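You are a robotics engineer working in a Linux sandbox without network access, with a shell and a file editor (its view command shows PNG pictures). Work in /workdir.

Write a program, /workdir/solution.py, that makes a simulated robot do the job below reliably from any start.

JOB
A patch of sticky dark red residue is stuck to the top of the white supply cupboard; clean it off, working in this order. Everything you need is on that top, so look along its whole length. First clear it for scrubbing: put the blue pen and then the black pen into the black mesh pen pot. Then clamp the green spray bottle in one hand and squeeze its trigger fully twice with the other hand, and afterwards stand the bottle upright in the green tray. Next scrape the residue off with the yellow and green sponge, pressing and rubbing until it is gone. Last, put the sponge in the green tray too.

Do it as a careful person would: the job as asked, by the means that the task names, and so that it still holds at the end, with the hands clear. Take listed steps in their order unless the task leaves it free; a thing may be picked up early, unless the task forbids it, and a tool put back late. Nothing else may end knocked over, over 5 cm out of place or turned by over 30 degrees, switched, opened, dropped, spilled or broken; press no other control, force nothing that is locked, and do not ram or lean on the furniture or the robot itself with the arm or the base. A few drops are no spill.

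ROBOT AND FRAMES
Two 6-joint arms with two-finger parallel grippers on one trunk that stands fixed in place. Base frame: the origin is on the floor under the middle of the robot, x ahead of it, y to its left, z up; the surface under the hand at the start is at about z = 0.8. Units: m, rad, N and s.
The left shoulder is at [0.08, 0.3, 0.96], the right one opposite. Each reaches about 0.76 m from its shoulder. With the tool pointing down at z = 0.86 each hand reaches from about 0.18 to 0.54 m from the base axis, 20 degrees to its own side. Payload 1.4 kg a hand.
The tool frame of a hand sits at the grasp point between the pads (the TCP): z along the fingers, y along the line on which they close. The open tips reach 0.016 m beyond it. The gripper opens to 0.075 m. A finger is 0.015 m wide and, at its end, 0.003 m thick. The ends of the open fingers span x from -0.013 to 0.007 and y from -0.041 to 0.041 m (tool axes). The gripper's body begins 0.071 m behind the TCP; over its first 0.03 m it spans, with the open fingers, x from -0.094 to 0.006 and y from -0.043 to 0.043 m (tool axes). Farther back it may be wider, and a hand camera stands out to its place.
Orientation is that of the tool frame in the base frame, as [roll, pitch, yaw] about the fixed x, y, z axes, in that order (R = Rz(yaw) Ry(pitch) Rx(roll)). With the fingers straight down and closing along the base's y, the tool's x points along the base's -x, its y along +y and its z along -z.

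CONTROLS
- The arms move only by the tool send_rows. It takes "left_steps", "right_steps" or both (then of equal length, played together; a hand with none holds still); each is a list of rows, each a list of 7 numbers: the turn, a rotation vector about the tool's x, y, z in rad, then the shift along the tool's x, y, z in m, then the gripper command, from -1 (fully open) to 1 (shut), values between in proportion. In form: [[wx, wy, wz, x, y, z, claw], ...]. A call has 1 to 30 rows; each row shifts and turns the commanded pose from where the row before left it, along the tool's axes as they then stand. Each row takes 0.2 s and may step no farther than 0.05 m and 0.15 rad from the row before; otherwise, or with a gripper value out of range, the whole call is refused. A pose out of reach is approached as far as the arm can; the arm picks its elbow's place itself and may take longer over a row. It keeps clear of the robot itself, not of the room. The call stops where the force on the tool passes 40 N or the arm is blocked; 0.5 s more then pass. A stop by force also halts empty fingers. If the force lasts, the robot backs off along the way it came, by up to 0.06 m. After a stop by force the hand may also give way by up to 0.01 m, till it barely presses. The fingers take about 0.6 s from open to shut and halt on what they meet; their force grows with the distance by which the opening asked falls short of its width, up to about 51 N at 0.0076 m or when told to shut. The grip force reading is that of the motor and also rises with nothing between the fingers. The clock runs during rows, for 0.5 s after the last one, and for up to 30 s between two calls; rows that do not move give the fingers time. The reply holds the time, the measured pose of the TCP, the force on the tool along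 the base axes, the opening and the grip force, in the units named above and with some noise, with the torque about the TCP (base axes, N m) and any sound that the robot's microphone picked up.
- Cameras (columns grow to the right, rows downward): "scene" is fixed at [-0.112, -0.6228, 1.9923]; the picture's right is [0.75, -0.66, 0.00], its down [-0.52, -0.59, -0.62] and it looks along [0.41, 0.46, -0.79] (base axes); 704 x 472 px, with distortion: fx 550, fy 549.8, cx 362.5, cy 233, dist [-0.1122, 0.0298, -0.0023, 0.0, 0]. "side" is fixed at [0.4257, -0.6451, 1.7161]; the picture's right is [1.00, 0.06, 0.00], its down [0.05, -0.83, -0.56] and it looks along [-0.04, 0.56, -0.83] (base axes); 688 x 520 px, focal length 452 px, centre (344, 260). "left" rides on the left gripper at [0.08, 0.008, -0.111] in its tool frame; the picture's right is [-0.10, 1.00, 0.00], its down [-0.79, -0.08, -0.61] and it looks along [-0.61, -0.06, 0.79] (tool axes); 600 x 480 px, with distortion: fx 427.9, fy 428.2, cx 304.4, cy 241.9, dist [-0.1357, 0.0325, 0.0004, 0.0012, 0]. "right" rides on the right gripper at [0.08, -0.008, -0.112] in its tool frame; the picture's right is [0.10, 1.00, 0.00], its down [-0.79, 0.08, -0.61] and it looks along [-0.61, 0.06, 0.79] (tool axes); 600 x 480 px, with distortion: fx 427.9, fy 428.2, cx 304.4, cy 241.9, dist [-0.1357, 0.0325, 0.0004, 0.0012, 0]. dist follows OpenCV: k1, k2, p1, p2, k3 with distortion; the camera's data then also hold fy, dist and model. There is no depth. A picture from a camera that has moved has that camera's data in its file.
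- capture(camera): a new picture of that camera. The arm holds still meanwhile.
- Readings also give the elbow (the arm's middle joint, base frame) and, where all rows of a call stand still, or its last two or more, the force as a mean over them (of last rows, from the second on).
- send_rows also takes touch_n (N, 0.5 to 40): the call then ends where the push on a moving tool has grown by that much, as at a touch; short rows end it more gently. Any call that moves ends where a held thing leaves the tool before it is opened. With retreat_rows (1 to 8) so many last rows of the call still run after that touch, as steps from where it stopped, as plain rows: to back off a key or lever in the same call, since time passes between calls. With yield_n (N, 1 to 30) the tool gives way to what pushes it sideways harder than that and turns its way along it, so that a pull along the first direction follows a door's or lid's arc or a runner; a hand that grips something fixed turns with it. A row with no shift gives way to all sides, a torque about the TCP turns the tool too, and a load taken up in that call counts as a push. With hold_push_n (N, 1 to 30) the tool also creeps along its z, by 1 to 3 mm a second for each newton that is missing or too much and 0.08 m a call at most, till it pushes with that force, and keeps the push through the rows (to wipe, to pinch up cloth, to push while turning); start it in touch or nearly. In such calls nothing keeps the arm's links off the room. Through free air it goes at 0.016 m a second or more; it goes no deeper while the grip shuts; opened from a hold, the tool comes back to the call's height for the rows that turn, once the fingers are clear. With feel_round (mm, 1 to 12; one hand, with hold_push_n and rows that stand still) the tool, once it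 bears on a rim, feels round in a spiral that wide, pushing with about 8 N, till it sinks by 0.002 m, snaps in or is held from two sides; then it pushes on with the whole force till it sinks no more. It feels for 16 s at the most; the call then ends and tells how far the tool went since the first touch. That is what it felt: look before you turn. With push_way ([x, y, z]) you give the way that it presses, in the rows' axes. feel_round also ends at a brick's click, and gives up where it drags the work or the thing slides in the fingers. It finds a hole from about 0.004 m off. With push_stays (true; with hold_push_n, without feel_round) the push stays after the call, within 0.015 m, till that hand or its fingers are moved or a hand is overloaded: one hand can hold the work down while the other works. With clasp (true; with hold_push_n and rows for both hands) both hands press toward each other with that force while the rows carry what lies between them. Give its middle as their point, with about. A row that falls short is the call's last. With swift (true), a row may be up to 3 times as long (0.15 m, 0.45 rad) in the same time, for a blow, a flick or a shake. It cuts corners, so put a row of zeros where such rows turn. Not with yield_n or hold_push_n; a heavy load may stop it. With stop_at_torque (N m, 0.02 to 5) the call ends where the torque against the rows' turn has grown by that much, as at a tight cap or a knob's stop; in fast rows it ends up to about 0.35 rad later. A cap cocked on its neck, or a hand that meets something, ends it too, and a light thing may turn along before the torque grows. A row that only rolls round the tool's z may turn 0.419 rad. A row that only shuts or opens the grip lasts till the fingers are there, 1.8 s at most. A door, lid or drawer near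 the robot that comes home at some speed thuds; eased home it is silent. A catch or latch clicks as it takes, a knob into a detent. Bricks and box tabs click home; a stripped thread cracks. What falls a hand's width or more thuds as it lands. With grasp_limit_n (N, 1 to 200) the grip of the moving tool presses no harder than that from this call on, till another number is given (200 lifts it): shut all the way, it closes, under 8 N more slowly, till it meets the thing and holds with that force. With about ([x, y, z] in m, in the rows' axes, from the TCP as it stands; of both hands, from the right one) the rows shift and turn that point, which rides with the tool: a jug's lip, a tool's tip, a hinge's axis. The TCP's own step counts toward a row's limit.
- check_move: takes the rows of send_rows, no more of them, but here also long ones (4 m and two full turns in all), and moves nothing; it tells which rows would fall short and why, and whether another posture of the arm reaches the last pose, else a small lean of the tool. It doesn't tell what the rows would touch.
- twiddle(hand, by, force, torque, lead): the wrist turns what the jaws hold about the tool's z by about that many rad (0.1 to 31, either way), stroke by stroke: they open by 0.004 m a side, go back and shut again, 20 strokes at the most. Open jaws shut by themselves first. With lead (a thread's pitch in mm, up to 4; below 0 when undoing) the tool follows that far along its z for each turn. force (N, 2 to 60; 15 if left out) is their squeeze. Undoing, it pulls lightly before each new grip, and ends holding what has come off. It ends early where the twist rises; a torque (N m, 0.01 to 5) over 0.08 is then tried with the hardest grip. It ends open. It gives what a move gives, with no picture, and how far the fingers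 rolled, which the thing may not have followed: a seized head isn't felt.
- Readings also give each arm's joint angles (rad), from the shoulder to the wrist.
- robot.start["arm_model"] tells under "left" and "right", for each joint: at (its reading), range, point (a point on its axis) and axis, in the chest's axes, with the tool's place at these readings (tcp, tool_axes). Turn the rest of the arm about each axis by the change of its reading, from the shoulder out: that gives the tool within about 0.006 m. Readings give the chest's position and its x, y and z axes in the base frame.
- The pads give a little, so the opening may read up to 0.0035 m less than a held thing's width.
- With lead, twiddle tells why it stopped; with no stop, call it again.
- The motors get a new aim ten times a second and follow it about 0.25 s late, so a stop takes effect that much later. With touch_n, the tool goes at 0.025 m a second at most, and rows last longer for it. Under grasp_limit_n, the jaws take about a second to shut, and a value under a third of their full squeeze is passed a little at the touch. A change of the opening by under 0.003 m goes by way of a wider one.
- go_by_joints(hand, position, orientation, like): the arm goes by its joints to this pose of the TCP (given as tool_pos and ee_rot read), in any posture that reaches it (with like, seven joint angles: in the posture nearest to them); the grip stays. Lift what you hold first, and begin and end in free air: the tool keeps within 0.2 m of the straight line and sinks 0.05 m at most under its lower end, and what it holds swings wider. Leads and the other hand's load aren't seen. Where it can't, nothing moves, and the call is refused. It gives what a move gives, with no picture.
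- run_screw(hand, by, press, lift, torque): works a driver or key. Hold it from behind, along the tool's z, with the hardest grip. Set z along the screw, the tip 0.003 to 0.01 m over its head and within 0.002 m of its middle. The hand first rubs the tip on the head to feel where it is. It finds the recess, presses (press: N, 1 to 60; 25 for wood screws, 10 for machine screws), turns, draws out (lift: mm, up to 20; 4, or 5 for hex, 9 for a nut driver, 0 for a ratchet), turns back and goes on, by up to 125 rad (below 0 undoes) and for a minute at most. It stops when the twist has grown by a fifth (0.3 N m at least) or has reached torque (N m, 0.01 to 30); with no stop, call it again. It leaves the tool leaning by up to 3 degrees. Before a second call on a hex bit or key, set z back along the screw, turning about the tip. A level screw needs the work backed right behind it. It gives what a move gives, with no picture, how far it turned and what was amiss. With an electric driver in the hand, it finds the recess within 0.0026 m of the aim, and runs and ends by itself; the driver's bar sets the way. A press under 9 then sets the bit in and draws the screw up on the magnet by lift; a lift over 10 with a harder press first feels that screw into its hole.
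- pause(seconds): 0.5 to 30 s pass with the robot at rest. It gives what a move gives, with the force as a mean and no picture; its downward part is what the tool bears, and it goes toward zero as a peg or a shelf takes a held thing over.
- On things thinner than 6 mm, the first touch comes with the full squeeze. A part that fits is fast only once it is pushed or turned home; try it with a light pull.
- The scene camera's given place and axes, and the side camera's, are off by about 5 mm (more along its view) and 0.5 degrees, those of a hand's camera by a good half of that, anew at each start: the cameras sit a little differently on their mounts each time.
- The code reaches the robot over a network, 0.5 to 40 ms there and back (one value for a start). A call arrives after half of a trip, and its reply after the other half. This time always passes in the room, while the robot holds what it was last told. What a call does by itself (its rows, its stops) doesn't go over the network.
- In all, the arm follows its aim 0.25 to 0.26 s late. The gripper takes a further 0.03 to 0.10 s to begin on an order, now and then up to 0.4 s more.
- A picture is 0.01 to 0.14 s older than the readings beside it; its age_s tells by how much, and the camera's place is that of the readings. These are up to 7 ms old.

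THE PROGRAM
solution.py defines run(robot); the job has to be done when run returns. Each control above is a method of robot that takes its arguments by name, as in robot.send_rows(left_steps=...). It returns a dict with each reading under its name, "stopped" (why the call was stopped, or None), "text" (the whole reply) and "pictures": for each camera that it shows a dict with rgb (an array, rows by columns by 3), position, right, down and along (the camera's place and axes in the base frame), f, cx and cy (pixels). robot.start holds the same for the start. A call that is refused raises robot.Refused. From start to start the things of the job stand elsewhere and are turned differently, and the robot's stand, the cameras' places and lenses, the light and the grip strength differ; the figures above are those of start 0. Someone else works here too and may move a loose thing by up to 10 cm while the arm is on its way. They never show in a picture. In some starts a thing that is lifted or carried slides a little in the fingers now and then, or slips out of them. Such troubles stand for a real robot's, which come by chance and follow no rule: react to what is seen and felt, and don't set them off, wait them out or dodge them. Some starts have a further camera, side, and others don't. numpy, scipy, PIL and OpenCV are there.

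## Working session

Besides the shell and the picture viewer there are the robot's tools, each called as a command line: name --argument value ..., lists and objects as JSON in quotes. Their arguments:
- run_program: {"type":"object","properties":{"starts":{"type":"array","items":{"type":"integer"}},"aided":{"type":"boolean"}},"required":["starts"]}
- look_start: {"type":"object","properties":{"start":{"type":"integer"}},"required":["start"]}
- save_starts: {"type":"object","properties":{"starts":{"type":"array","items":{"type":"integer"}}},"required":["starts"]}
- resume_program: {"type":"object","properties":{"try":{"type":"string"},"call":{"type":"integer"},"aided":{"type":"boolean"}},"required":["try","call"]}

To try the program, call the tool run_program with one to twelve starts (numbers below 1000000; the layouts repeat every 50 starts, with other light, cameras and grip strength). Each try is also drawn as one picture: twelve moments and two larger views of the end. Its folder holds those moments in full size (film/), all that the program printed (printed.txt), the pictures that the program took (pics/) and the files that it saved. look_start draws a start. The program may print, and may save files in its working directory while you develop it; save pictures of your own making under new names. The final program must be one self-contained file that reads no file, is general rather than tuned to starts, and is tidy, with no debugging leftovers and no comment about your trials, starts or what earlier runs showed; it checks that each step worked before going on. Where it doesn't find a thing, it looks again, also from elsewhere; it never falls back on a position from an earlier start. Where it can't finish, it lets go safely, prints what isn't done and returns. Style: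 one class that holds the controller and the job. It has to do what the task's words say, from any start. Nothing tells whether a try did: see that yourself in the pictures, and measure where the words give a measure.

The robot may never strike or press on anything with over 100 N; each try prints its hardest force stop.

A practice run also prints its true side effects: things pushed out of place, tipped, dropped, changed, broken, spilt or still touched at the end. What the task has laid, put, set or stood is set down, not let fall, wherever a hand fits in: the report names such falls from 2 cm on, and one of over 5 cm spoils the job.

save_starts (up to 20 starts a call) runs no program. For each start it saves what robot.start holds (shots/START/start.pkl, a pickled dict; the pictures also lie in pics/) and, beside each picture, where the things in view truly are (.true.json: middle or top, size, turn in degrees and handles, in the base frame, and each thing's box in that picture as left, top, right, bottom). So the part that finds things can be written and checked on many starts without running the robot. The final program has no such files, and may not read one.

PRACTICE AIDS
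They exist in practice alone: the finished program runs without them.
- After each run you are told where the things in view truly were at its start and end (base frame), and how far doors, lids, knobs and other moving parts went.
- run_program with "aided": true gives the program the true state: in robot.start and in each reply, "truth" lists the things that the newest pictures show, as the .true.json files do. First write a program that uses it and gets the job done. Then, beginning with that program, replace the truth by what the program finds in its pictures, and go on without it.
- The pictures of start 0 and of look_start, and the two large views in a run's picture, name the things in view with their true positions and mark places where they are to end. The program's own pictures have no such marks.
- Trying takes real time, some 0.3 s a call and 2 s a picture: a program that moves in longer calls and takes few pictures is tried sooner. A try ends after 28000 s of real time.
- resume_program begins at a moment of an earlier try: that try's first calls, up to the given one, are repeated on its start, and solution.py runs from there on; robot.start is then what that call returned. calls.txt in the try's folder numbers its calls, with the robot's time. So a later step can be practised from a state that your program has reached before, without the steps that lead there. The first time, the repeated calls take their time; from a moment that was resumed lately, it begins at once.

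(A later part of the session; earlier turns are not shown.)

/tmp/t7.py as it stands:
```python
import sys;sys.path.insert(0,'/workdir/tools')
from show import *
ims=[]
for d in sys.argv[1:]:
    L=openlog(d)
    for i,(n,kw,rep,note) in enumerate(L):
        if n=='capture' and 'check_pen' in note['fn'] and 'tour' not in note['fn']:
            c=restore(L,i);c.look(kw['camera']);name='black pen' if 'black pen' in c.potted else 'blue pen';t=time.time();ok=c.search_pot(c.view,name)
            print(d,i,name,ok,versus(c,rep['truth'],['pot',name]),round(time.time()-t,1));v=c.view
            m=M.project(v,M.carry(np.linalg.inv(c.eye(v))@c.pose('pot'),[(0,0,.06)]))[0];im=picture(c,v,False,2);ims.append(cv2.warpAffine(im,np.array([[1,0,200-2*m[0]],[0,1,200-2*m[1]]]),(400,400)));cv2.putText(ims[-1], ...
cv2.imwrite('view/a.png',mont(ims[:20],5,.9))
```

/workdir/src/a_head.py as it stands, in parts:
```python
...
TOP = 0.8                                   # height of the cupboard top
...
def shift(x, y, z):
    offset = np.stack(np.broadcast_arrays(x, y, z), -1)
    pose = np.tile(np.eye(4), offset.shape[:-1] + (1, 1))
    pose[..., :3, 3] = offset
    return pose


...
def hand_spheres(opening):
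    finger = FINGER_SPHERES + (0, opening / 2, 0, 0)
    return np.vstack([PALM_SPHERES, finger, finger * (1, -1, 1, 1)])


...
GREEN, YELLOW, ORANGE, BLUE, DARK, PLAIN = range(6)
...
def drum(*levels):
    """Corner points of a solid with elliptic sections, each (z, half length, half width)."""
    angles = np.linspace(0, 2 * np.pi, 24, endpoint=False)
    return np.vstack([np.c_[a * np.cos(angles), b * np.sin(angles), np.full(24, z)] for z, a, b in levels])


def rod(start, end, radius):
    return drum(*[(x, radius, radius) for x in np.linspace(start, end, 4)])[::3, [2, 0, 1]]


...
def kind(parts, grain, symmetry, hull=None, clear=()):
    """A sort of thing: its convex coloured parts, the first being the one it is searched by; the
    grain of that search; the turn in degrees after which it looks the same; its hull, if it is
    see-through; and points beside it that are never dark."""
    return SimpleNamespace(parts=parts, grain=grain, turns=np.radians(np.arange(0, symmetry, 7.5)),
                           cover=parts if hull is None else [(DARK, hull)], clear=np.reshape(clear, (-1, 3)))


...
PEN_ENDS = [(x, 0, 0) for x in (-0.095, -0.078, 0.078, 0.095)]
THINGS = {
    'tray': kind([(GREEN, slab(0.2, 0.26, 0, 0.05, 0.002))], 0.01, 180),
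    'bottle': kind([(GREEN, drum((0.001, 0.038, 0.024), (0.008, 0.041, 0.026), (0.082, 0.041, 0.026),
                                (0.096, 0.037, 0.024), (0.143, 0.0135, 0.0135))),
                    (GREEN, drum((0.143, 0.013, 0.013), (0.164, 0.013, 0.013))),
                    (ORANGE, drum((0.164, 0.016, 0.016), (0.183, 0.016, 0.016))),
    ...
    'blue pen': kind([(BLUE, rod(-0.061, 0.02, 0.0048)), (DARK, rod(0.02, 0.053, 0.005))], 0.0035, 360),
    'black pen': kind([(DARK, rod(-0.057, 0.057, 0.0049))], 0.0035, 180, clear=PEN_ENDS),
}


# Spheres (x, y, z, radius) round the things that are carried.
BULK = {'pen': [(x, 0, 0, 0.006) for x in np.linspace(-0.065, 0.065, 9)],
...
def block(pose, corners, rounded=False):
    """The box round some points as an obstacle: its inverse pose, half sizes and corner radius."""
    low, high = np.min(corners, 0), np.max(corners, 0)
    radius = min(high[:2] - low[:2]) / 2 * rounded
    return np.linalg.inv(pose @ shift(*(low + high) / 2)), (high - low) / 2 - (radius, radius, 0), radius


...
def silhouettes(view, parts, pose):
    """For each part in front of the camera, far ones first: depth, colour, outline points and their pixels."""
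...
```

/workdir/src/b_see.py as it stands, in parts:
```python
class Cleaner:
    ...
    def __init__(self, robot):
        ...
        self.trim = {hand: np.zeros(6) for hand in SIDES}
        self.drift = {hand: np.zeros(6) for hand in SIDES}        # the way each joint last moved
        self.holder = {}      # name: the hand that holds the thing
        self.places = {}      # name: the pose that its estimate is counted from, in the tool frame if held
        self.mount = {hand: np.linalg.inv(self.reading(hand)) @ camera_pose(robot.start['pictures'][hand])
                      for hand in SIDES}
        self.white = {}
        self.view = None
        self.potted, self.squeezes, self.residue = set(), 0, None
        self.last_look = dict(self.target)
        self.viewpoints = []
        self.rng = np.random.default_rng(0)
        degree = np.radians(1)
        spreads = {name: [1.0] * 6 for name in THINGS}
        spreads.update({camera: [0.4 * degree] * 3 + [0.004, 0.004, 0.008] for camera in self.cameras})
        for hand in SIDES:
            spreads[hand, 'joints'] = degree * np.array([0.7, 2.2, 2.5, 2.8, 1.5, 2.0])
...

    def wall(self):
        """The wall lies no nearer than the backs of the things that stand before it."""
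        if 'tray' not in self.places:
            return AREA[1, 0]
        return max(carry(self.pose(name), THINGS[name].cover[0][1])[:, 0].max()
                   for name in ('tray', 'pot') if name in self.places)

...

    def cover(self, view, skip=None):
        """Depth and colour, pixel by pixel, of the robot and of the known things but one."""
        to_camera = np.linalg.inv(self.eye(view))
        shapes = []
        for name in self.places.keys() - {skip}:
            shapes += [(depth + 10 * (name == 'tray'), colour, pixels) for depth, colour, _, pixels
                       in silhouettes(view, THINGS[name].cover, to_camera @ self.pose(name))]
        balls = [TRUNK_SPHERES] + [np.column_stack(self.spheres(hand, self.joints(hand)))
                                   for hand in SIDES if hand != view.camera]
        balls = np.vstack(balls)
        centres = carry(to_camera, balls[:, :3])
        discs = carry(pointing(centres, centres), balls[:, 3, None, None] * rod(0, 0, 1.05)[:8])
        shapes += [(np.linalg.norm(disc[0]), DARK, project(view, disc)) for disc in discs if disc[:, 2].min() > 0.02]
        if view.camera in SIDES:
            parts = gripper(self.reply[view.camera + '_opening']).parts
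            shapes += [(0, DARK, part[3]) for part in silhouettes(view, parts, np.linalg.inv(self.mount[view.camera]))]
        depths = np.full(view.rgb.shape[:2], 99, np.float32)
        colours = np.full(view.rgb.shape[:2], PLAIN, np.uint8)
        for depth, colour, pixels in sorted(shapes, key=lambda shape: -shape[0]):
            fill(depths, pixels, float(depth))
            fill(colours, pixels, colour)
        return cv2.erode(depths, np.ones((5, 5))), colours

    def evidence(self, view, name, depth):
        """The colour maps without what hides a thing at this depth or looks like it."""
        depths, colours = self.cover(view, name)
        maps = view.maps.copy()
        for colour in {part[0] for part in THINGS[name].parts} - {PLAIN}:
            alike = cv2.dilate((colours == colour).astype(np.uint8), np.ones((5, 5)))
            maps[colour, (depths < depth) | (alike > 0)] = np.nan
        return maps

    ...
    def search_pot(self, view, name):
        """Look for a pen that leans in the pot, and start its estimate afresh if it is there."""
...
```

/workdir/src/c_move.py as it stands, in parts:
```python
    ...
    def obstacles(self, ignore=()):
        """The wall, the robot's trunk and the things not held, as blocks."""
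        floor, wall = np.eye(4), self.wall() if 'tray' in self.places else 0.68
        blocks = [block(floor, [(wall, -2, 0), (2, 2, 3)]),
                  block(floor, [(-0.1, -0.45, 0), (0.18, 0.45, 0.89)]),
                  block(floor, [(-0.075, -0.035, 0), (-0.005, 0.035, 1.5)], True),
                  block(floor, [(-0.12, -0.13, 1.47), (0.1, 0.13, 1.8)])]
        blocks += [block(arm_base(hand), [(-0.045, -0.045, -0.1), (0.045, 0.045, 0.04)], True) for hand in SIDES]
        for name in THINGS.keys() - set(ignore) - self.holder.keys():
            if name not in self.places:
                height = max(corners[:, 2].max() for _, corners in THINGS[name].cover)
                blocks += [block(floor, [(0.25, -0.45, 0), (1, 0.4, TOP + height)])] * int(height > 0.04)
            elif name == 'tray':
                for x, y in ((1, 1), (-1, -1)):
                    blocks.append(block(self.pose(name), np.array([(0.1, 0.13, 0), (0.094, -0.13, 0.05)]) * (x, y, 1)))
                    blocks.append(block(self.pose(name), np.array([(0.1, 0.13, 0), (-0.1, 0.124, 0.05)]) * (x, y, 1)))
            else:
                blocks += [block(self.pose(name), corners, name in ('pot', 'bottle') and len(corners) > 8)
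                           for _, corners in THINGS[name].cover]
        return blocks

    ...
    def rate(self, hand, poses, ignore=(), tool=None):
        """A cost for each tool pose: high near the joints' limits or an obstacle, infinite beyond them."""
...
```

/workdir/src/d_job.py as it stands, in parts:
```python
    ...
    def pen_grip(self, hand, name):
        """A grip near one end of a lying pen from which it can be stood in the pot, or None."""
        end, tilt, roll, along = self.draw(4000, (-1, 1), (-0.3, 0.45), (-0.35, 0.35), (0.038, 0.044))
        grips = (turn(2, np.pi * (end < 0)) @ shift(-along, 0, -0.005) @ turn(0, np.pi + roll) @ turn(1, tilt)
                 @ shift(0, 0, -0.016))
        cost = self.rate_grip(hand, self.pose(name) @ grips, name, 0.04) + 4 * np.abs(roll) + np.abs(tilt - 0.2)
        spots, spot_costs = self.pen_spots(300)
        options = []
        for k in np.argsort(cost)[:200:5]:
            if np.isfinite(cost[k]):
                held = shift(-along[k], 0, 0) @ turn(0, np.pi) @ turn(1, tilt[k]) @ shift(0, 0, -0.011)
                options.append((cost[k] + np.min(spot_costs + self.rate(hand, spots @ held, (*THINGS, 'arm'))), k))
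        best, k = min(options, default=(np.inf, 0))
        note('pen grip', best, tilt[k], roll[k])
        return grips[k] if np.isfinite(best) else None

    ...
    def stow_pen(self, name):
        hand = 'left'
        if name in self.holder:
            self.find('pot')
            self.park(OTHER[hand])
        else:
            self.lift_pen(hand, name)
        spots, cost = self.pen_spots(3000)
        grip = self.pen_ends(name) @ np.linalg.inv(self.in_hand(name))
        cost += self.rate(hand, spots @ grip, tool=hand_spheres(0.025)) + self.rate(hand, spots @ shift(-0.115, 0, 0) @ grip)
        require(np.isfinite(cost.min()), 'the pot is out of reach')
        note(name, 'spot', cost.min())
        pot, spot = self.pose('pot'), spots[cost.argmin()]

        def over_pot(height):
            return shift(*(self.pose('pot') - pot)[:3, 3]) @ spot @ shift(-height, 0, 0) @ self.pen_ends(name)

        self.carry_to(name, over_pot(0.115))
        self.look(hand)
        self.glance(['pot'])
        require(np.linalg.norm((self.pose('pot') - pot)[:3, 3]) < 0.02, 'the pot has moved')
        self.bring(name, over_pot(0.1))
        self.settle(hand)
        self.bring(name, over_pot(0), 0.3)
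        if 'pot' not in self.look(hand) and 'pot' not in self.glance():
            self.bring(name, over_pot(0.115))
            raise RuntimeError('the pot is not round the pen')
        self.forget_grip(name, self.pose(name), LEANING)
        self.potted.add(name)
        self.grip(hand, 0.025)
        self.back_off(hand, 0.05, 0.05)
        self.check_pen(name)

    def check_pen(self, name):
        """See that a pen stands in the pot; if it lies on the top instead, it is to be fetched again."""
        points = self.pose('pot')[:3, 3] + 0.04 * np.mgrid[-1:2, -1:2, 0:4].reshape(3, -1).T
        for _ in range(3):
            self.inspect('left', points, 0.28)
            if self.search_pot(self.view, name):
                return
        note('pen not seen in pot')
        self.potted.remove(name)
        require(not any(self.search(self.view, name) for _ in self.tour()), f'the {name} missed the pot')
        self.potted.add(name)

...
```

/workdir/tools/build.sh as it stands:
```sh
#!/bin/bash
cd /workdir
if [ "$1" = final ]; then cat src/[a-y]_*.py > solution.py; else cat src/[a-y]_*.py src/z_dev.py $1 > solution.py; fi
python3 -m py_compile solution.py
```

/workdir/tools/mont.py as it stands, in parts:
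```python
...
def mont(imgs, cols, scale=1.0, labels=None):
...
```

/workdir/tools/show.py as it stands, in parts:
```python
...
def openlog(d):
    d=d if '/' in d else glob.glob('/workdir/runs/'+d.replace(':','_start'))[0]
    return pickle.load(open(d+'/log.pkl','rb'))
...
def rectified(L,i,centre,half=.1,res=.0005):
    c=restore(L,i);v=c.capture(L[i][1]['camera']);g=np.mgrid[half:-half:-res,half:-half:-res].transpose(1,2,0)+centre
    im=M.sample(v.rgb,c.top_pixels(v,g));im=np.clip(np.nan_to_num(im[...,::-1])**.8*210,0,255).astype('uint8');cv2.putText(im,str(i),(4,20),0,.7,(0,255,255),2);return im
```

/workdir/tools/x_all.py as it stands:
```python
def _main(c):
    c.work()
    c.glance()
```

View /workdir/view/a.png

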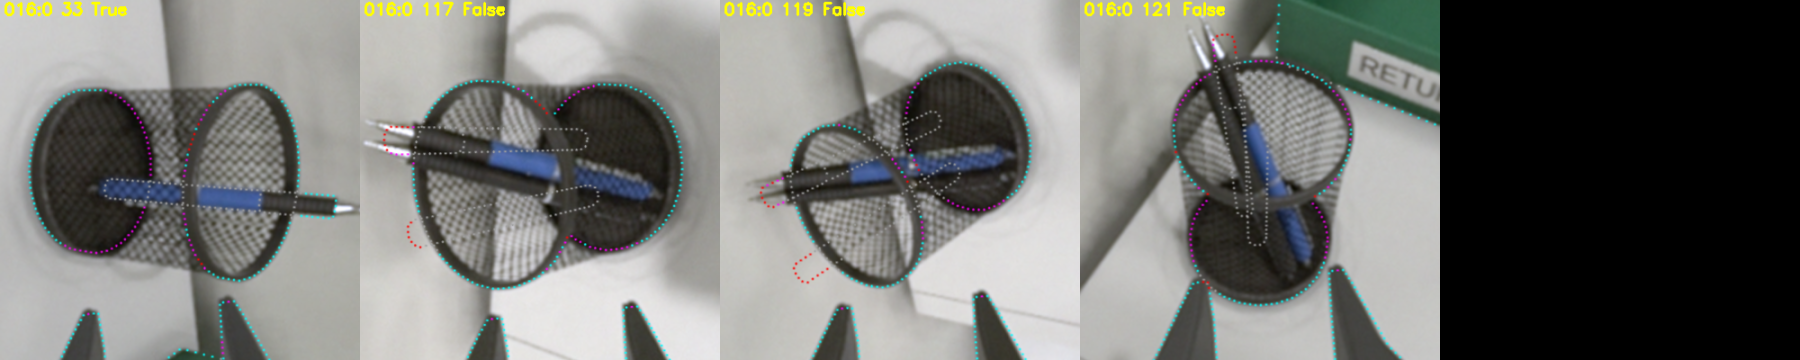

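```bash
cd /workdir; python3 - <<'E'
import re
def sub(f,a,b,n=1):
    s=open(f).read(); assert s.count(a)>=1,(f,a); open(f,'w').write(s.replace(a,b) if n==0 else s.replace(a,b,n))
sub('src/a_head.py',"""    'black pen': kind([(DARK, rod(-0.057, 0.057, 0.0049))], 0.0035, 180, clear=PEN_ENDS),
}

""","""    'black pen': kind([(DARK, rod(-0.057, 0.057, 0.0049))], 0.0035, 180, clear=PEN_ENDS),
}
TUFT = [(DARK, drum((0.098, 0.04, 0.04), (0.135, 0.056, 0.056)))]   # where pens may stick out of the pot
""")
sub('src/b_see.py',"""    def wall(self):""",'''    def solids(self, skip=()):
        """The name, pose and convex parts of each known thing but these."""
        solids = [(name, self.pose(name), THINGS[name].cover) for name in self.places]
        solids += [('tuft', self.pose('pot'), TUFT)] if self.potted else []
        return [solid for solid in solids if solid[0] not in skip]

    def wall(self):''')
sub('src/b_see.py','''    def cover(self, view, skip=None):
        """Depth and colour, pixel by pixel, of the robot and of the known things but one."""''','''    def cover(self, view, skip=()):
        """Depth and colour, pixel by pixel, of the robot and of the known things but these."""''')
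sub('src/b_see.py','''        for name in self.places.keys() - {skip}:
            shapes += [(depth + 10 * (name == 'tray'), colour, pixels) for depth, colour, _, pixels
                       in silhouettes(view, THINGS[name].cover, to_camera @ self.pose(name))]''','''        for name, pose, parts in self.solids(skip):
            shapes += [(depth + 10 * (name == 'tray'), colour, pixels)
                       for depth, colour, _, pixels in silhouettes(view, parts, to_camera @ pose)]''')
sub('src/b_see.py','''        depths, colours = self.cover(view, name)
''','''        depths, colours = self.cover(view, (name, 'pot', 'tuft') if name in ('pot', *self.potted) else (name,))
''')
sub('src/c_move.py','''        for name in THINGS.keys() - set(ignore) - self.holder.keys():
            if name not in self.places:
                height = max(corners[:, 2].max() for _, corners in THINGS[name].cover)
                blocks += [block(floor, [(0.25, -0.45, 0), (1, 0.4, TOP + height)])] * int(height > 0.04)
            elif name == 'tray':
                for x, y in ((1, 1), (-1, -1)):
                    blocks.append(block(self.pose(name), np.array([(0.1, 0.13, 0), (0.094, -0.13, 0.05)]) * (x, y, 1)))
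                    blocks.append(block(self.pose(name), np.array([(0.1, 0.13, 0), (-0.1, 0.124, 0.05)]) * (x, y, 1)))
            else:
                blocks += [block(self.pose(name), corners, name in ('pot', 'bottle') and len(corners) > 8)
                           for _, corners in THINGS[name].cover]
        return blocks''','''        for name in {'bottle', 'tray', 'pot'} - self.places.keys():
            height = max(corners[:, 2].max() for _, corners in THINGS[name].cover)
            blocks.append(block(floor, [(0.25, -0.45, 0), (1, 0.4, TOP + height)]))
        for name, pose, parts in self.solids((*ignore, *self.holder)):
            if name == 'tray':
                blocks += [block(pose, wall * (side, side, 1)) for wall in TRAY_WALLS for side in (-1, 1)]
            else:
                blocks += [block(pose, corners, name in ('pot', 'tuft', 'bottle') and len(corners) > 8)
                           for _, corners in parts]
        return blocks''')
sub('src/a_head.py',"""# Spheres (x, y, z, radius) round the things that are carried.""","""TRAY_WALLS = np.array([[(0.1, 0.13, 0), (0.094, -0.13, 0.05)], [(0.1, 0.13, 0), (-0.1, 0.124, 0.05)]])

# Spheres (x, y, z, radius) round the things that are carried.""")
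sub('src/d_job.py',"(*THINGS, 'arm')","(*THINGS, 'tuft', 'arm')")
sub('src/d_job.py',"""        cost += self.rate(hand, spots @ grip, tool=hand_spheres(0.025)) + self.rate(hand, spots @ shift(-0.115, 0, 0) @ grip)
""","""        cost += self.rate(hand, spots @ grip, ['tuft'], hand_spheres(0.025))
        cost += self.rate(hand, spots @ shift(-0.135, 0, 0) @ grip, ['tuft'])
""")
sub('src/d_job.py',"over_pot(0.115)","over_pot(0.135)",0)
sub('src/d_job.py',"""            if self.search_pot(self.view, name):
                return""","""            if all(self.search_pot(self.view, pen) for pen in self.potted):
                return""")
sub('src/d_job.py',"self.potted.add(name)","self.potted.append(name)",0)
sub('src/b_see.py',"self.potted, self.squeezes, self.residue = set(), 0, None","self.potted, self.squeezes, self.residue = [], 0, None")
E
sed -i "s/ok=c.search_pot(c.view,name)/ok=[c.search_pot(c.view,p) for p in sorted(c.potted,reverse=True)]/" /tmp/t7.py; export OMP_NUM_THREADS=1; python3 /tmp/t7.py 016:0 014:2
```

```text
016:0 33 blue pen [True] pot -3 5 0 | blu 5 4 -2 t84/68 0.6
016:0 117 black pen [True, True] pot -1 4 0 | bla -11 5 -4 t51/93 1.2
016:0 119 black pen [True, True] pot -1 5 0 | bla -3 7 -4 t56/93 1.5
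016:0 121 black pen [True, True] pot -1 4 0 | bla -13 8 -5 t54/93 1.7
```

View /workdir/view/a.png

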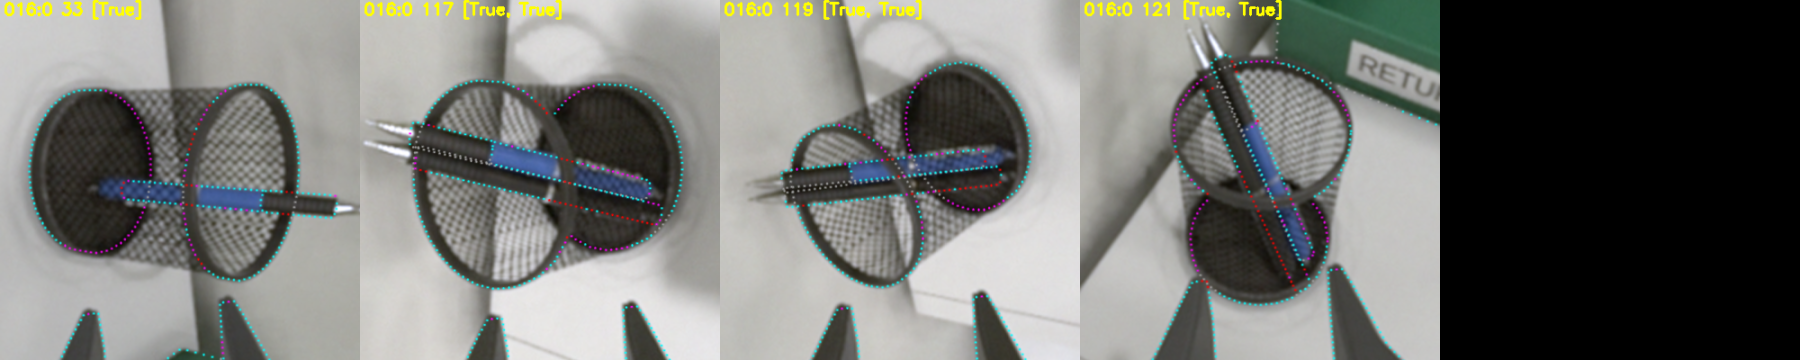

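```bash
cd /workdir; tools/build.sh tools/x_all.py
```

```text
(no output)
```

run_program --starts '[0,1]' --aided true

```text
start 0: the program ran to its end; ended at 535 s after 268 calls; force stops 0; side effects: none; picture: runs/017_start0/film.png
truly, at the start (base frame, m): pen middle [0.406, 0.206, 0.805], turned 28.0 degrees; pen pot middle [0.664, 0.173, 0.849], turned 0.0 degrees; pen middle [0.372, 0.027, 0.805], turned 56.0 degrees; small spray bottle middle [0.448, -0.1, 0.912], turned -180.0 degrees; small spray bottle trigger middle [0.479, -0.1, 0.98], turned to -0.0 degrees (shut 0.0, open 20.0); returns tray top [0.624, -0.085, 0.803], turned 2.0 degrees; sponge middle [0.427, -0.447, 0.816]; returns tray middle [0.624, -0.085, 0.825], turned -178.0 degrees; packed tray middle [0.476, 0.5, 0.755], turned -90.0 degrees; whiteboard wiper middle [0.62, -0.4, 0.814], turned -180.0 degrees; right supply cupboard door middle [0.325, -0.299, 0.541], turned to 0.0 degrees (shut 0.0, open 108.0); left supply cupboard door middle [0.325, 0.099, 0.541], turned to 0.0 degrees (shut 0.0, open 108.0)
truly, at the end (base frame, m): pen middle [0.668, 0.163, 0.863], turned -18.0 degrees; pen pot middle [0.664, 0.173, 0.849], turned 0.0 degrees; pen middle [0.672, 0.175, 0.863], turned -20.0 degrees; small spray bottle middle [0.609, -0.025, 0.915], turned -146.0 degrees; small spray bottle trigger middle [0.635, -0.008, 0.983], turned to -0.0 degrees (shut 0.0, open 20.0); returns tray top [0.624, -0.085, 0.803], turned 2.0 degrees; sponge middle [0.66, -0.136, 0.819]; returns tray middle [0.624, -0.085, 0.825], turned -178.0 degrees
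truly, parts that move: small spray bottle trigger turns from 0 (shut) to 20 (open) degrees: -0 at the start, -0 to 20 on the way, -0 at the end; right supply cupboard door turns from 0 (shut) to 108 (open) degrees: 0 at the start, 0 to 0 on the way, 0 at the end; left supply cupboard door turns from 0 (shut) to 108 (open) degrees: 0 at the start, 0 to 0 on the way, 0 at the end
setback: the blue pen has moved
setback: no free way for the right arm
setback: no free way for the right arm
all done
cpu 116

start 1: the program ran to its end; ended at 463 s after 249 calls; force stops 0; side effects: none; picture: runs/017_start1/film.png
truly, at the start (base frame, m): pen middle [0.505, 0.249, 0.805], turned 124.0 degrees; pen pot middle [0.685, 0.29, 0.849], turned 67.0 degrees; pen middle [0.417, 0.156, 0.805], turned -71.0 degrees; small spray bottle middle [0.413, -0.024, 0.912], turned 176.0 degrees; small spray bottle trigger middle [0.444, -0.026, 0.98], turned to -0.0 degrees (shut 0.0, open 20.0); returns tray top [0.638, 0.034, 0.803], turned 5.0 degrees; sponge middle [0.413, -0.388, 0.816]; returns tray middle [0.638, 0.034, 0.825], turned -175.0 degrees; whiteboard wiper middle [0.62, -0.35, 0.814], turned -180.0 degrees; packed tray middle [0.476, 0.55, 0.755], turned -90.0 degrees; right supply cupboard door middle [0.325, -0.249, 0.541], turned to 0.0 degrees (shut 0.0, open 108.0); left supply cupboard door middle [0.325, 0.149, 0.541], turned to 0.0 degrees (shut 0.0, open 108.0)
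truly, at the end (base frame, m): pen middle [0.692, 0.284, 0.862], turned -170.0 degrees; pen pot middle [0.685, 0.29, 0.849], turned 67.0 degrees; pen middle [0.694, 0.302, 0.864], turned -6.0 degrees; small spray bottle middle [0.65, 0.088, 0.915], turned 156.0 degrees; small spray bottle trigger middle [0.678, 0.075, 0.983], turned to -0.0 degrees (shut 0.0, open 20.0); returns tray top [0.638, 0.034, 0.803], turned 5.0 degrees; sponge middle [0.641, -0.016, 0.819]; returns tray middle [0.638, 0.034, 0.825], turned -175.0 degrees
truly, parts that move: small spray bottle trigger turns from 0 (shut) to 20 (open) degrees: -0 at the start, -0 to 20 on the way, -0 at the end; right supply cupboard door turns from 0 (shut) to 108 (open) degrees: 0 at the start, 0 to 0 on the way, 0 at the end; left supply cupboard door turns from 0 (shut) to 108 (open) degrees: 0 at the start, 0 to 0 on the way, 0 at the end
all done
cpu 79
```

```bash
cd /workdir; cat runs/017_start0/notes.txt; echo; cat runs/017_start1/notes.txt; export OMP_NUM_THREADS=1; python3 tools/show.py 017:0 150 270 | cut -c1-170
```

```text
11: pen grip 0.1961 0.07095 0.0006625
16: SETBACK the blue pen has moved
20: pen grip 0.3845 -0.01867 0.002318
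31: blue pen spot 0.5404
46: pen grip 1.385 0.2176 -0.0001223
59: black pen spot 1.786
76: bottle grips [0.718 0.534 0.613 0.62  0.5   0.365]
78: SETBACK no free way for the right arm
82: bottle grips [0.689 0.537 0.711 0.633 0.487 0.358]
84: SETBACK no free way for the right arm
89: bottle grips [0.695 0.573 0.74  0.64  0.46  0.337]
116: squeeze 0.0522 True
118: squeeze 0.0526 True
123: bottle spot [ 0.602 -0.026  0.803] 0.09558
186: marks 405 0.1317 0.004097
217: marks 84 0.07974 0.04213
219: marks 95 0.04646 0
250: marks 0 0.01413 0.006576
254: sponge spot [ 0.645 -0.131  0.819] 0.413 2.098

11: pen grip 2.034 -0.1046 -0.01476
22: blue pen spot 0.7746
38: pen grip 2.624 -0.07505 -0.0007013
51: black pen spot 2.686
68: bottle grips [0.7   0.535 0.429 0.735 1.017 2.023]
94: squeeze 0.0529 True
96: squeeze 0.0525 True
101: bottle spot [0.638 0.092 0.803] 0.02367
167: marks 306 0.13 0
199: marks 124 0.08585 0.09639
201: marks 142 0.04693 0
232: marks 0 0.01589 0
235: sponge spot [ 0.626 -0.016  0.822] 0.49 1.851
150 PIC right check<reach_for<take_sponge<scrub<attempt :: spo 6 3 1 
151 r 3 glide<reach_for<take_sponge<scrub<attempt t301 [ 0.439 -0.43   0.856] miss [ 1 -2  2] op 0.0745 gf 0 F [-3  0  1] 
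152 r 5 glide<reach_for<take_sponge<scrub<attempt t302 [ 0.438 -0.438  0.827] miss [ 2 -1  2] op 0.0745 gf 0 F [0 0 1] 
153 PIC right check<reach_for<take_sponge<scrub<attempt :: spo 6 2 1 
154 r 3 grip<clasp<take_sponge<scrub<attempt<work t304 [ 0.437 -0.437  0.827] miss [ 2 -1  2] op 0.0426 gf 5 F [-2  1  2] 
155 r 5 glide<back_off<take_sponge<scrub<attempt t305 [ 0.435 -0.437  0.86 ] miss [ 0  0 -5] op 0.0425 gf 5 F [ 0  2 -1] 
156 r 12 travel<carry_to<rub<scrub<attempt t310 [ 0.439 -0.341  0.905] miss [ 1 -1 -4] op 0.0425 gf 5 F [ 4 -1  0] 
157 r 10 travel<carry_to<rub<scrub<attempt t312 [ 0.432 -0.2    0.856] miss [ 0 -1  1] op 0.0425 gf 5 F [-1 -2  1] 
158 r 5 glide<bring<rub<scrub<attempt t314 [ 0.436 -0.199  0.83 ] miss [3 0 4] op 0.0425 gf 5 F [3 1 3] 
159 r 4 glide<bring<rub<scrub<attempt t315 [ 0.434 -0.199  0.823] miss [ 1  0 -3] op 0.0428 gf 6 F [1 1 8] 
160 r 4 glide<bring<rub<scrub<attempt t316 [ 0.437 -0.217  0.823] miss [  4 -10  -3] op 0.0428 gf 6 F [2 4 5] 
161 r 6 glide<bring<rub<scrub<attempt t318 [ 0.434 -0.188  0.823] miss [ 1  3 -3] op 0.0428 gf 6 F [-1 -4  5] 
162 r 6 glide<bring<rub<scrub<attempt t320 [ 0.436 -0.211  0.822] miss [ 3 -4 -3] op 0.0428 gf 6 F [3 4 5] 
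163 r 5 glide<bring<rub<scrub<attempt t322 [ 0.433 -0.191  0.823] miss [ 1  0 -3] op 0.0428 gf 6 F [-6 -6  5] 
164 r 5 glide<bring<rub<scrub<attempt t323 [ 0.435 -0.208  0.822] miss [ 2 -1 -4] op 0.0428 gf 6 F [3 4 4] 
165 r 5 glide<bring<rub<scrub<attempt t325 [ 0.434 -0.191  0.823] miss [ 1 -1 -3] op 0.0428 gf 6 F [-4 -5  5] 
166 r 5 glide<bring<rub<scrub<attempt t326 [ 0.435 -0.207  0.822] miss [ 1  0 -4] op 0.0428 gf 6 F [5 6 4] 
167 r 5 glide<bring<rub<scrub<attempt t328 [ 0.434 -0.191  0.824] miss [ 1  0 -2] op 0.0428 gf 6 F [-1 -4  4] 
168 r 6 glide<bring<rub<scrub<attempt t329 [ 0.435 -0.22   0.823] miss [ 2 -1 -3] op 0.0428 gf 6 F [4 4 4] 
169 r 6 glide<bring<rub<scrub<attempt t331 [ 0.433 -0.181  0.823] miss [ 1 -2 -3] op 0.0428 gf 6 F [-3 -5  5] 
170 r 6 glide<bring<rub<scrub<attempt t333 [ 0.436 -0.219  0.822] miss [ 3  0 -4] op 0.0428 gf 6 F [-1  3  3] 
171 r 6 glide<bring<rub<scrub<attempt t335 [ 0.434 -0.181  0.823] miss [ 1 -2 -3] op 0.0428 gf 6 F [-4 -4  5] 
172 r 6 glide<bring<rub<scrub<attempt t336 [ 0.436 -0.221  0.822] miss [ 3 -2 -4] op 0.0428 gf 6 F [2 5 5] 
173 r 6 glide<bring<rub<scrub<attempt t338 [ 0.435 -0.181  0.823] miss [ 2 -2 -3] op 0.0428 gf 6 F [-4 -5  5] 
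174 r 7 glide<bring<rub<scrub<attempt t340 [ 0.436 -0.237  0.823] miss [ 2 -3 -3] op 0.0428 gf 6 F [4 5 4] 
175 r 7 glide<bring<rub<scrub<attempt t342 [ 0.434 -0.167  0.823] miss [ 3 -3 -3] op 0.0428 gf 6 F [-4 -4  6] 
176 r 7 glide<bring<rub<scrub<attempt t344 [ 0.437 -0.237  0.823] miss [ 3 -3 -3] op 0.0428 gf 6 F [3 4 4] 
177 r 7 glide<bring<rub<scrub<attempt t346 [ 0.433 -0.165  0.823] miss [ 2 -1 -3] op 0.0428 gf 6 F [-3 -4  4] 
178 r 7 glide<bring<rub<scrub<attempt t348 [ 0.437 -0.234  0.823] miss [ 3  0 -3] op 0.0428 gf 6 F [2 4 4] 
179 r 7 glide<bring<rub<scrub<attempt t350 [ 0.434 -0.166  0.823] miss [ 2 -2 -3] op 0.0428 gf 6 F [-4 -5  6] 
180 r 4 glide<bring<rub<scrub<attempt t351 [ 0.436 -0.17   0.826] miss [ 2 -4  0] op 0.0427 gf 5 F [-2  0  1] 
181 r 4 glide<back_off<rub<scrub<attempt t352 [ 0.434 -0.17   0.855] miss [ 0 -4 -6] op 0.0426 gf 5 F [-1 -1 -3] 
182 r 7 travel<carry_to<scrub<attempt<work t355 [ 0.416 -0.338  0.864] miss [ 1 -3 -4] op 0.0426 gf 5 F [3 1 0] 
183 r 4 travel<carry_to<scrub<attempt<work t357 [ 0.413 -0.389  0.865] miss [ 0 -1 -1] op 0.0426 gf 5 F [-4  2  0] 
184 l 28 travel<inspect<marks<scrub<attempt t364 [ 0.439 -0.058  0.929] miss [-3 -1  1] op 0.0751 gf 0 F [0 1 1] 
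185 PIC left inspect<marks<scrub<attempt<work :: wip 2 -15 -1 UNSEEN
186 l 28 travel<park<marks<scrub<attempt t370 [0.152 0.546 1.151] miss [-1  0  0] op 0.0751 gf 0 F [ 2  1 -1] 
187 r 5 travel<carry_to<rub<scrub<attempt t373 [ 0.437 -0.297  0.88 ] miss [-1 -1 -3] op 0.0426 gf 5 F [ 1 -1 -2] 
188 r 7 travel<carry_to<rub<scrub<attempt t375 [ 0.42  -0.14   0.855] miss [-1  0 -1] op 0.0426 gf 5 F [-4 -3 -1] 
189 r 5 glide<bring<rub<scrub<attempt t376 [ 0.422 -0.139  0.83 ] miss [2 1 3] op 0.0426 gf 5 F [1 0 4] 
190 r 4 glide<bring<rub<scrub<attempt t378 [ 0.421 -0.14   0.824] miss [ 1 -1 -2] op 0.0431 gf 6 F [1 0 7] 
191 r 5 glide<bring<rub<scrub<attempt t379 [ 0.421 -0.155  0.822] miss [ 1 -8 -4] op 0.0431 gf 6 F [2 4 7] 
192 r 7 glide<bring<rub<scrub<attempt t381 [ 0.423 -0.126  0.824] miss [ 2  6 -2] op 0.0431 gf 6 F [-4 -5  5] 
193 r 6 glide<bring<rub<scrub<attempt t383 [ 0.423 -0.149  0.822] miss [ 4 -2 -4] op 0.0431 gf 7 F [6 7 4] 
194 r 6 glide<bring<rub<scrub<attempt t385 [ 0.424 -0.131  0.824] miss [ 2  0 -2] op 0.0431 gf 6 F [-3 -5  5] 
195 r 6 glide<bring<rub<scrub<attempt t386 [ 0.423 -0.149  0.822] miss [ 3 -1 -4] op 0.0431 gf 6 F [3 4 5] 
196 r 6 glide<bring<rub<scrub<attempt t388 [ 0.422 -0.133  0.823] miss [ 1 -1 -3] op 0.0431 gf 6 F [-3 -5  5] 
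197 r 6 glide<bring<rub<scrub<attempt t390 [ 0.424 -0.148  0.823] miss [ 4  0 -4] op 0.0431 gf 6 F [3 5 5] 
198 r 6 glide<bring<rub<scrub<attempt t392 [ 0.423 -0.132  0.824] miss [ 2  0 -2] op 0.0431 gf 6 F [-4 -5  5] 
199 r 6 glide<bring<rub<scrub<attempt t393 [ 0.422 -0.162  0.822] miss [ 3 -2 -4] op 0.0431 gf 6 F [4 4 4] 
200 r 6 glide<bring<rub<scrub<attempt t395 [ 0.424 -0.121  0.824] miss [ 2 -1 -2] op 0.0431 gf 6 F [-4 -4  6] 
201 r 6 glide<bring<rub<scrub<attempt t397 [ 0.422 -0.159  0.822] miss [ 4  1 -4] op 0.0431 gf 6 F [2 4 6] 
202 r 6 glide<bring<rub<scrub<attempt t399 [ 0.425 -0.12   0.824] miss [ 2  0 -2] op 0.0431 gf 6 F [-3 -6  6] 
203 r 6 glide<bring<rub<scrub<attempt t400 [ 0.422 -0.16   0.822] miss [ 4  0 -4] op 0.0431 gf 7 F [3 4 4] 
204 r 6 glide<bring<rub<scrub<attempt t402 [ 0.425 -0.121  0.823] miss [ 2 -1 -3] op 0.0431 gf 6 F [-2 -4  6] 
205 r 7 glide<bring<rub<scrub<attempt t404 [ 0.421 -0.175  0.822] miss [ 3 -1 -4] op 0.0431 gf 6 F [4 4 5] 
206 r 7 glide<bring<rub<scrub<attempt t406 [ 0.426 -0.106  0.824] miss [ 2 -1 -2] op 0.0431 gf 6 F [-4 -5  5] 
207 r 7 glide<bring<rub<scrub<attempt t408 [ 0.422 -0.177  0.823] miss [ 4 -2 -3] op 0.0431 gf 6 F [6 4 4] 
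208 r 7 glide<bring<rub<scrub<attempt t410 [ 0.426 -0.106  0.823] miss [ 2 -1 -2] op 0.0431 gf 6 F [-4 -6  4] 
209 r 7 glide<bring<rub<scrub<attempt t412 [ 0.422 -0.175  0.823] miss [ 4 -1 -3] op 0.0431 gf 6 F [4 6 5] 
210 r 7 glide<bring<rub<scrub<attempt t414 [ 0.426 -0.105  0.824] miss [ 2  0 -2] op 0.0431 gf 6 F [-4 -5  6] 
211 r 4 glide<bring<rub<scrub<attempt t415 [ 0.427 -0.108  0.827] miss [ 1 -3  2] op 0.0430 gf 6 F [-3 -2  1] 
212 r 4 glide<back_off<rub<scrub<attempt t416 [ 0.426 -0.107  0.855] miss [ 0 -3 -6] op 0.0427 gf 4 F [ 1  0 -3] 
213 r 7 travel<carry_to<scrub<attempt<work t419 [ 0.446 -0.267  0.901] miss [ 2 -2 -6] op 0.0427 gf 4 F [7 2 0] 
214 r 6 travel<carry_to<scrub<attempt<work t421 [ 0.414 -0.389  0.865] miss [ 2 -2 -1] op 0.0427 gf 5 F [1 1 0] 
215 l 26 travel<inspect<marks<scrub<attempt t427 [ 0.332 -0.205  0.925] miss [-2 -3  6] op 0.0751 gf 0 F [-3  6  0] 
216 PIC left inspect<marks<scrub<attempt<work :: tra 2 5 -1 | wip 9 -2 -1 UNSEEN
217 l 12 travel<inspect<marks<scrub<attempt t431 [ 0.371 -0.081  0.899] miss [-4 -2 -6] op 0.0751 gf 0 F [ 3 -5  0] 
218 PIC left inspect<marks<scrub<attempt<work :: tra 2 5 -1 | wip 9 -2 -1 UNSEEN
219 l 23 travel<park<marks<scrub<attempt t437 [0.154 0.547 1.152] miss [1 1 1] op 0.0751 gf 0 F [ 2  0 -1] 
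220 r 5 travel<carry_to<rub<scrub<attempt t439 [ 0.444 -0.315  0.876] miss [-1 -2 -1] op 0.0427 gf 5 F [-1 -1  1] 
221 r 4 travel<carry_to<rub<scrub<attempt t441 [ 0.44  -0.26   0.856] miss [ 0 -2  0] op 0.0427 gf 5 F [ 1 -1  2] 
222 r 5 glide<bring<rub<scrub<attempt t442 [ 0.443 -0.259  0.83 ] miss [3 0 3] op 0.0427 gf 6 F [0 0 4] 
223 r 4 glide<bring<rub<scrub<attempt t444 [ 0.442 -0.259  0.824] miss [ 2 -1 -2] op 0.0428 gf 6 F [0 0 6] 
224 r 5 glide<bring<rub<scrub<attempt t445 [ 0.441 -0.274  0.822] miss [ 2 -8 -4] op 0.0428 gf 6 F [4 4 6] 
225 r 6 glide<bring<rub<scrub<attempt t447 [ 0.443 -0.247  0.823] miss [ 3  4 -3] op 0.0428 gf 6 F [-4 -4  4] 
226 r 6 glide<bring<rub<scrub<attempt t449 [ 0.442 -0.269  0.823] miss [ 3 -3 -4] op 0.0428 gf 6 F [3 4 4] 
227 r 5 glide<bring<rub<scrub<attempt t450 [ 0.443 -0.25   0.824] miss [ 3  0 -3] op 0.0428 gf 5 F [-3 -4  5] 
228 r 5 glide<bring<rub<scrub<attempt t452 [ 0.443 -0.269  0.823] miss [ 4 -2 -3] op 0.0428 gf 6 F [3 4 5] 
229 r 5 glide<bring<rub<scrub<attempt t453 [ 0.443 -0.25   0.824] miss [ 3  0 -3] op 0.0428 gf 6 F [-3 -3  4] 
230 r 5 glide<bring<rub<scrub<attempt t455 [ 0.442 -0.268  0.823] miss [ 3 -1 -3] op 0.0428 gf 6 F [3 4 4] 
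231 r 5 glide<bring<rub<scrub<attempt t456 [ 0.444 -0.252  0.823] miss [ 3 -2 -2] op 0.0428 gf 6 F [-4 -4  6] 
232 r 6 glide<bring<rub<scrub<attempt t458 [ 0.441 -0.279  0.822] miss [ 3 -1 -4] op 0.0428 gf 5 F [4 4 5] 
233 r 6 glide<bring<rub<scrub<attempt t460 [ 0.445 -0.239  0.824] miss [ 3 -1 -3] op 0.0428 gf 6 F [-5 -4  4] 
234 r 6 glide<bring<rub<scrub<attempt t462 [ 0.442 -0.279  0.822] miss [ 4 -1 -4] op 0.0428 gf 6 F [4 4 4] 
235 r 6 glide<bring<rub<scrub<attempt t463 [ 0.445 -0.24   0.823] miss [ 3 -1 -3] op 0.0428 gf 6 F [-3 -4  5] 
236 r 6 glide<bring<rub<scrub<attempt t465 [ 0.441 -0.28   0.823] miss [ 3 -1 -3] op 0.0428 gf 6 F [2 4 4] 
237 r 6 glide<bring<rub<scrub<attempt t467 [ 0.445 -0.24   0.823] miss [ 3 -2 -3] op 0.0428 gf 6 F [-4 -4  4] 
238 r 7 glide<bring<rub<scrub<attempt t469 [ 0.44  -0.296  0.822] miss [ 4 -3 -4] op 0.0428 gf 6 F [2 4 4] 
239 r 7 glide<bring<rub<scrub<attempt t471 [ 0.447 -0.226  0.823] miss [ 4 -3 -3] op 0.0428 gf 6 F [-3 -5  6] 
240 r 7 glide<bring<rub<scrub<attempt t473 [ 0.441 -0.294  0.822] miss [ 5 -1 -4] op 0.0428 gf 6 F [4 3 5] 
241 r 7 glide<bring<rub<scrub<attempt t475 [ 0.446 -0.224  0.823] miss [ 3 -1 -3] op 0.0428 gf 6 F [-4 -4  4] 
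242 r 7 glide<bring<rub<scrub<attempt t476 [ 0.441 -0.294  0.822] miss [ 5 -1 -4] op 0.0428 gf 6 F [4 4 5] 
243 r 7 glide<bring<rub<scrub<attempt t478 [ 0.448 -0.226  0.823] miss [ 4 -2 -3] op 0.0428 gf 6 F [-3 -5  6] 
244 r 4 glide<bring<rub<scrub<attempt t480 [ 0.45  -0.231  0.828] miss [ 2 -5  2] op 0.0425 gf 5 F [-4  0  0] 
245 r 4 glide<back_off<rub<scrub<attempt t481 [ 0.45  -0.23   0.854] miss [ 2 -4 -6] op 0.0425 gf 5 F [ 0  0 -2] 
246 r 7 travel<carry_to<scrub<attempt<work t483 [ 0.414 -0.389  0.861] miss [ 2 -2 -5] op 0.0427 gf 5 F [ 4 -1 -1] 
247 l 17 travel<inspect<marks<scrub<attempt t494 [0.406 0.068 0.972] miss [-2  0  1] op 0.0751 gf 0 F [-4  2 -2] 
248 l 7 travel<inspect<marks<scrub<attempt t496 [ 0.413 -0.122  0.976] miss [-1  0  4] op 0.0751 gf 0 F [-6  5 -1] 
249 PIC left inspect<marks<scrub<attempt<work :: tra 2 5 -0 | wip 9 -1 -1 UNSEEN
250 l 8 travel<park<marks<scrub<attempt t503 [ 0.396 -0.018  1.034] miss [-4 -3 -5] op 0.0751 gf 0 F [ 6 -5  1] 
251 l 19 travel<park<marks<scrub<attempt t507 [0.153 0.545 1.153] miss [ 0 -1  1] op 0.0751 gf 0 F [1 0 3] 
252 PIC scene glance<check_tray<stow_sponge<attempt<work :: tra 2 4 -1 | wip 5 3 -0 | pot -1 5 0 UNSEEN
253 PIC side glance<check_tray<stow_sponge<attempt<work :: tra 2 4 -1 | bot 1 5 0 | wip 4 3 -0 | pot -1 5 0 UNSEEN
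254 r 10 travel<carry_to<stow_sponge<attempt<work t513 [ 0.596 -0.247  0.959] miss [-1 -1 -2] op 0.0427 gf 4 F [-6 -1 -2] 
255 r 6 travel<carry_to<stow_sponge<attempt<work t515 [ 0.628 -0.137  0.91 ] miss [-1 -2  0] op 0.0427 gf 4 F [-6 -2  0] 
256 PIC scene glance<stow_sponge<attempt<work :: tra 2 4 -1 | wip 4 3 -0 | pot -1 5 0 UNSEEN
257 PIC side glance<stow_sponge<attempt<work :: tra 2 4 -1 | wip 4 3 -0 | pot -1 5 0 UNSEEN
258 r 9 glide<bring<set_down<stow_sponge<attempt t518 [ 0.629 -0.135  0.846] miss [ 1 -1  3] op 0.0427 gf 5 F [2 0 3] 
259 r 3 glide<bring<set_down<stow_sponge<attempt t519 [ 0.632 -0.135  0.841] miss [4 0 5] op 0.0425 gf 5 F [ 0 -2  3] 
260 r 3 set_down<stow_sponge<attempt<work t520 [ 0.636 -0.136  0.844] miss [ 4 -1  3] op 0.0425 gf 5 F [3 1 1] 
261 r 3 grip<set_down<stow_sponge<attempt<work t522 [ 0.636 -0.136  0.844] miss [ 4 -1  3] op 0.0744 gf 0 F [-1  0  1] 
262 r 6 glide<back_off<set_down<stow_sponge<attempt t523 [ 0.588 -0.146  0.904] miss [ 2 -2 -9] op 0.0744 gf 0 F [ 4  1 -1] 
263 r 7 travel<inspect<tour<find<stow_sponge t528 [ 0.577 -0.243  0.949] miss [ 3 -1 -6] op 0.0744 gf 0 F [4 1 0] 
264 r 8 travel<inspect<tour<find<stow_sponge t530 [ 0.564 -0.223  0.981] miss [ 1 -2 -1] op 0.0744 gf 0 F [-6 -2 -3] 
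265 PIC right inspect<tour<find<stow_sponge<attempt :: tra 2 5 -1 | spo -7 -1 16 
266 r 21 travel<park<attempt<work t535 [ 0.154 -0.561  1.169] miss [ 1 -3 -1] op 0.0744 gf 0 F [ 2  1 -1] 
267 PIC scene glance :: tra 2 5 -1 | spo -7 -1 16 | pot -1 5 0 
268 PIC side glance :: tra 2 5 -1 | bot 1 5 0 | spo -6 -2 16 | pot -1 5 1 
```

View /workdir/runs/017_start0/film.png

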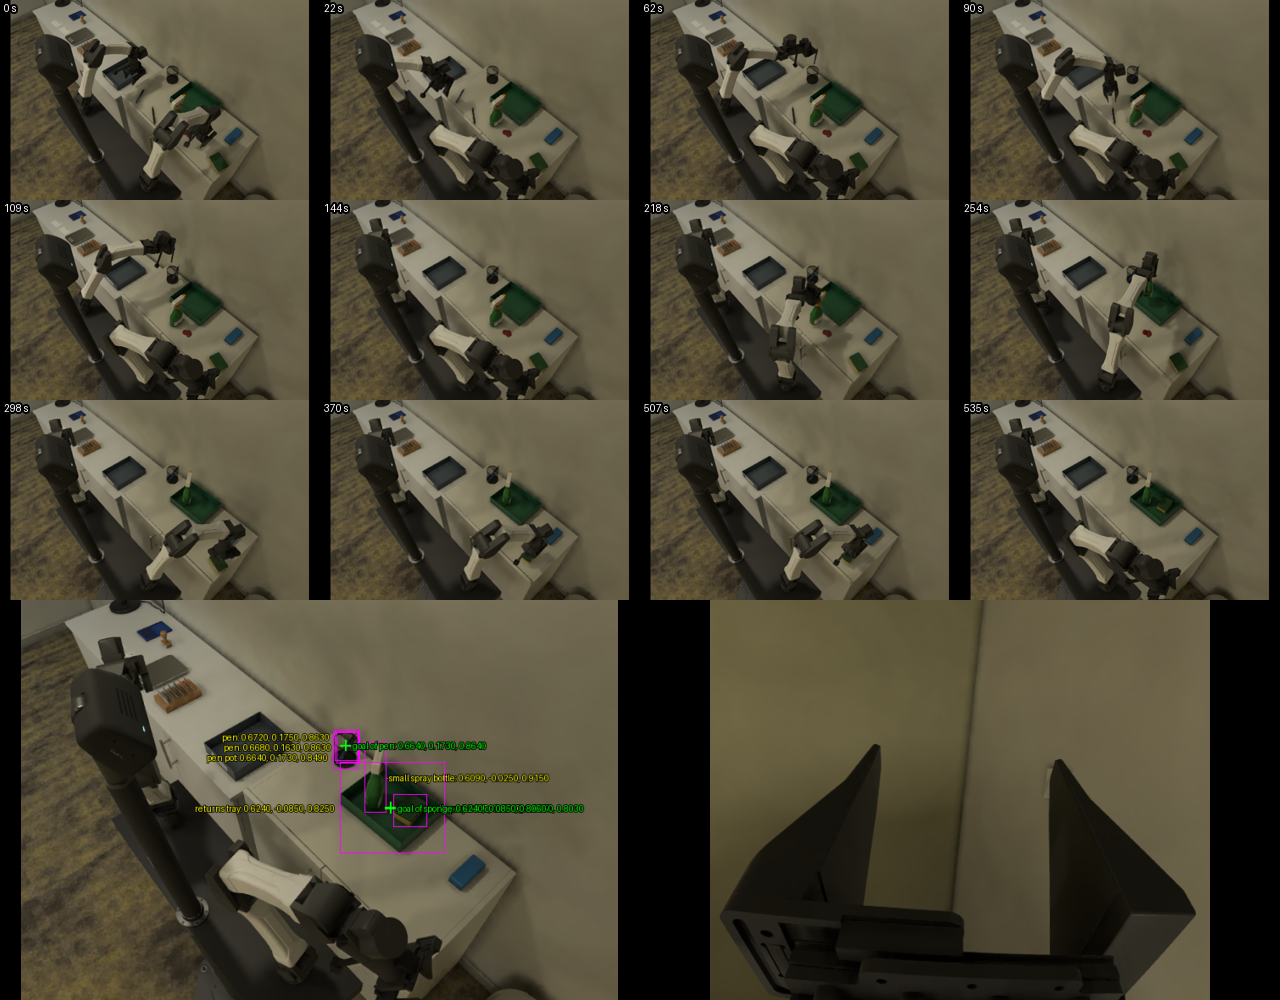

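```bash
cd /workdir; for d in runs/017_start0 runs/017_start1; do ls -l --time-style=full-iso $d | awk '{print $7,$9}' | cut -c1-8,19-; ls -l --time-style=full-iso $d/pics | awk 'NR==2{print $7,$9} END{print $7,$9, NR}'; done; export OMP_NUM_THREADS=1; cat > /tmp/t8.py <<'E'
import sys;sys.path.insert(0,'/workdir/tools')
from show import *
ims=[]
for d in sys.argv[1:]:
    L=openlog(d)
    for i,(n,kw,rep,note) in enumerate(L):
        if n=='capture' and 'marks' in note['fn']:
            ims.append(rectified(L,i,note['snap']['residue'],.11,.0005))
cv2.imwrite('view/a.png',mont(ims[:16],4,.9))
E
python3 /tmp/t8.py 017:0 017:1; head -c 600 runs/017_start0/calls.txt
```

```text
 
00:00:00 calls.txt
18:48:59 film
00:00:00 film.png
18:48:25 log.pkl
18:48:25 notes.txt
18:48:24 pics
18:48:25 printed.txt
18:21:13 solution.py
00:00:00.000000000 000_left.json
00:00:00.000000000 306_side.png 133
 
00:00:00 calls.txt
18:45:45 film
00:00:00 film.png
18:45:13 log.pkl
18:45:13 notes.txt
18:45:12 pics
18:45:13 printed.txt
18:21:12 solution.py
00:00:00.000000000 000_left.json
00:00:00.000000000 284_side.png 123
1 2.0 s send_rows
2 3.8 s send_rows
3 6.7 s send_rows
4 8.6 s send_rows
5 10.5 s send_rows
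6 13.4 s send_rows
7 13.4 s capture
8 16.5 s capture
9 21.5 s send_rows
10 21.5 s capture
11 25.4 s send_rows
12 27.8 s send_rows
13 27.8 s capture
14 29.4 s send_rows
15 29.4 s capture
16 31.0 s send_rows
17 32.1 s send_rows
18 36.9 s send_rows
19 37.0 s capture
20 40.7 s send_rows
21 43.1 s send_rows
22 43.1 s capture
23 44.8 s send_rows
24 44.8 s capture
25 46.2 s send_rows
26 47.8 s send_rows
27 47.8 s capture
28 50.5 s send_rows
29 52.2 s send_rows
30 52.2 s capture
31 59.9 s send_rows
32 62.0 s sen
```

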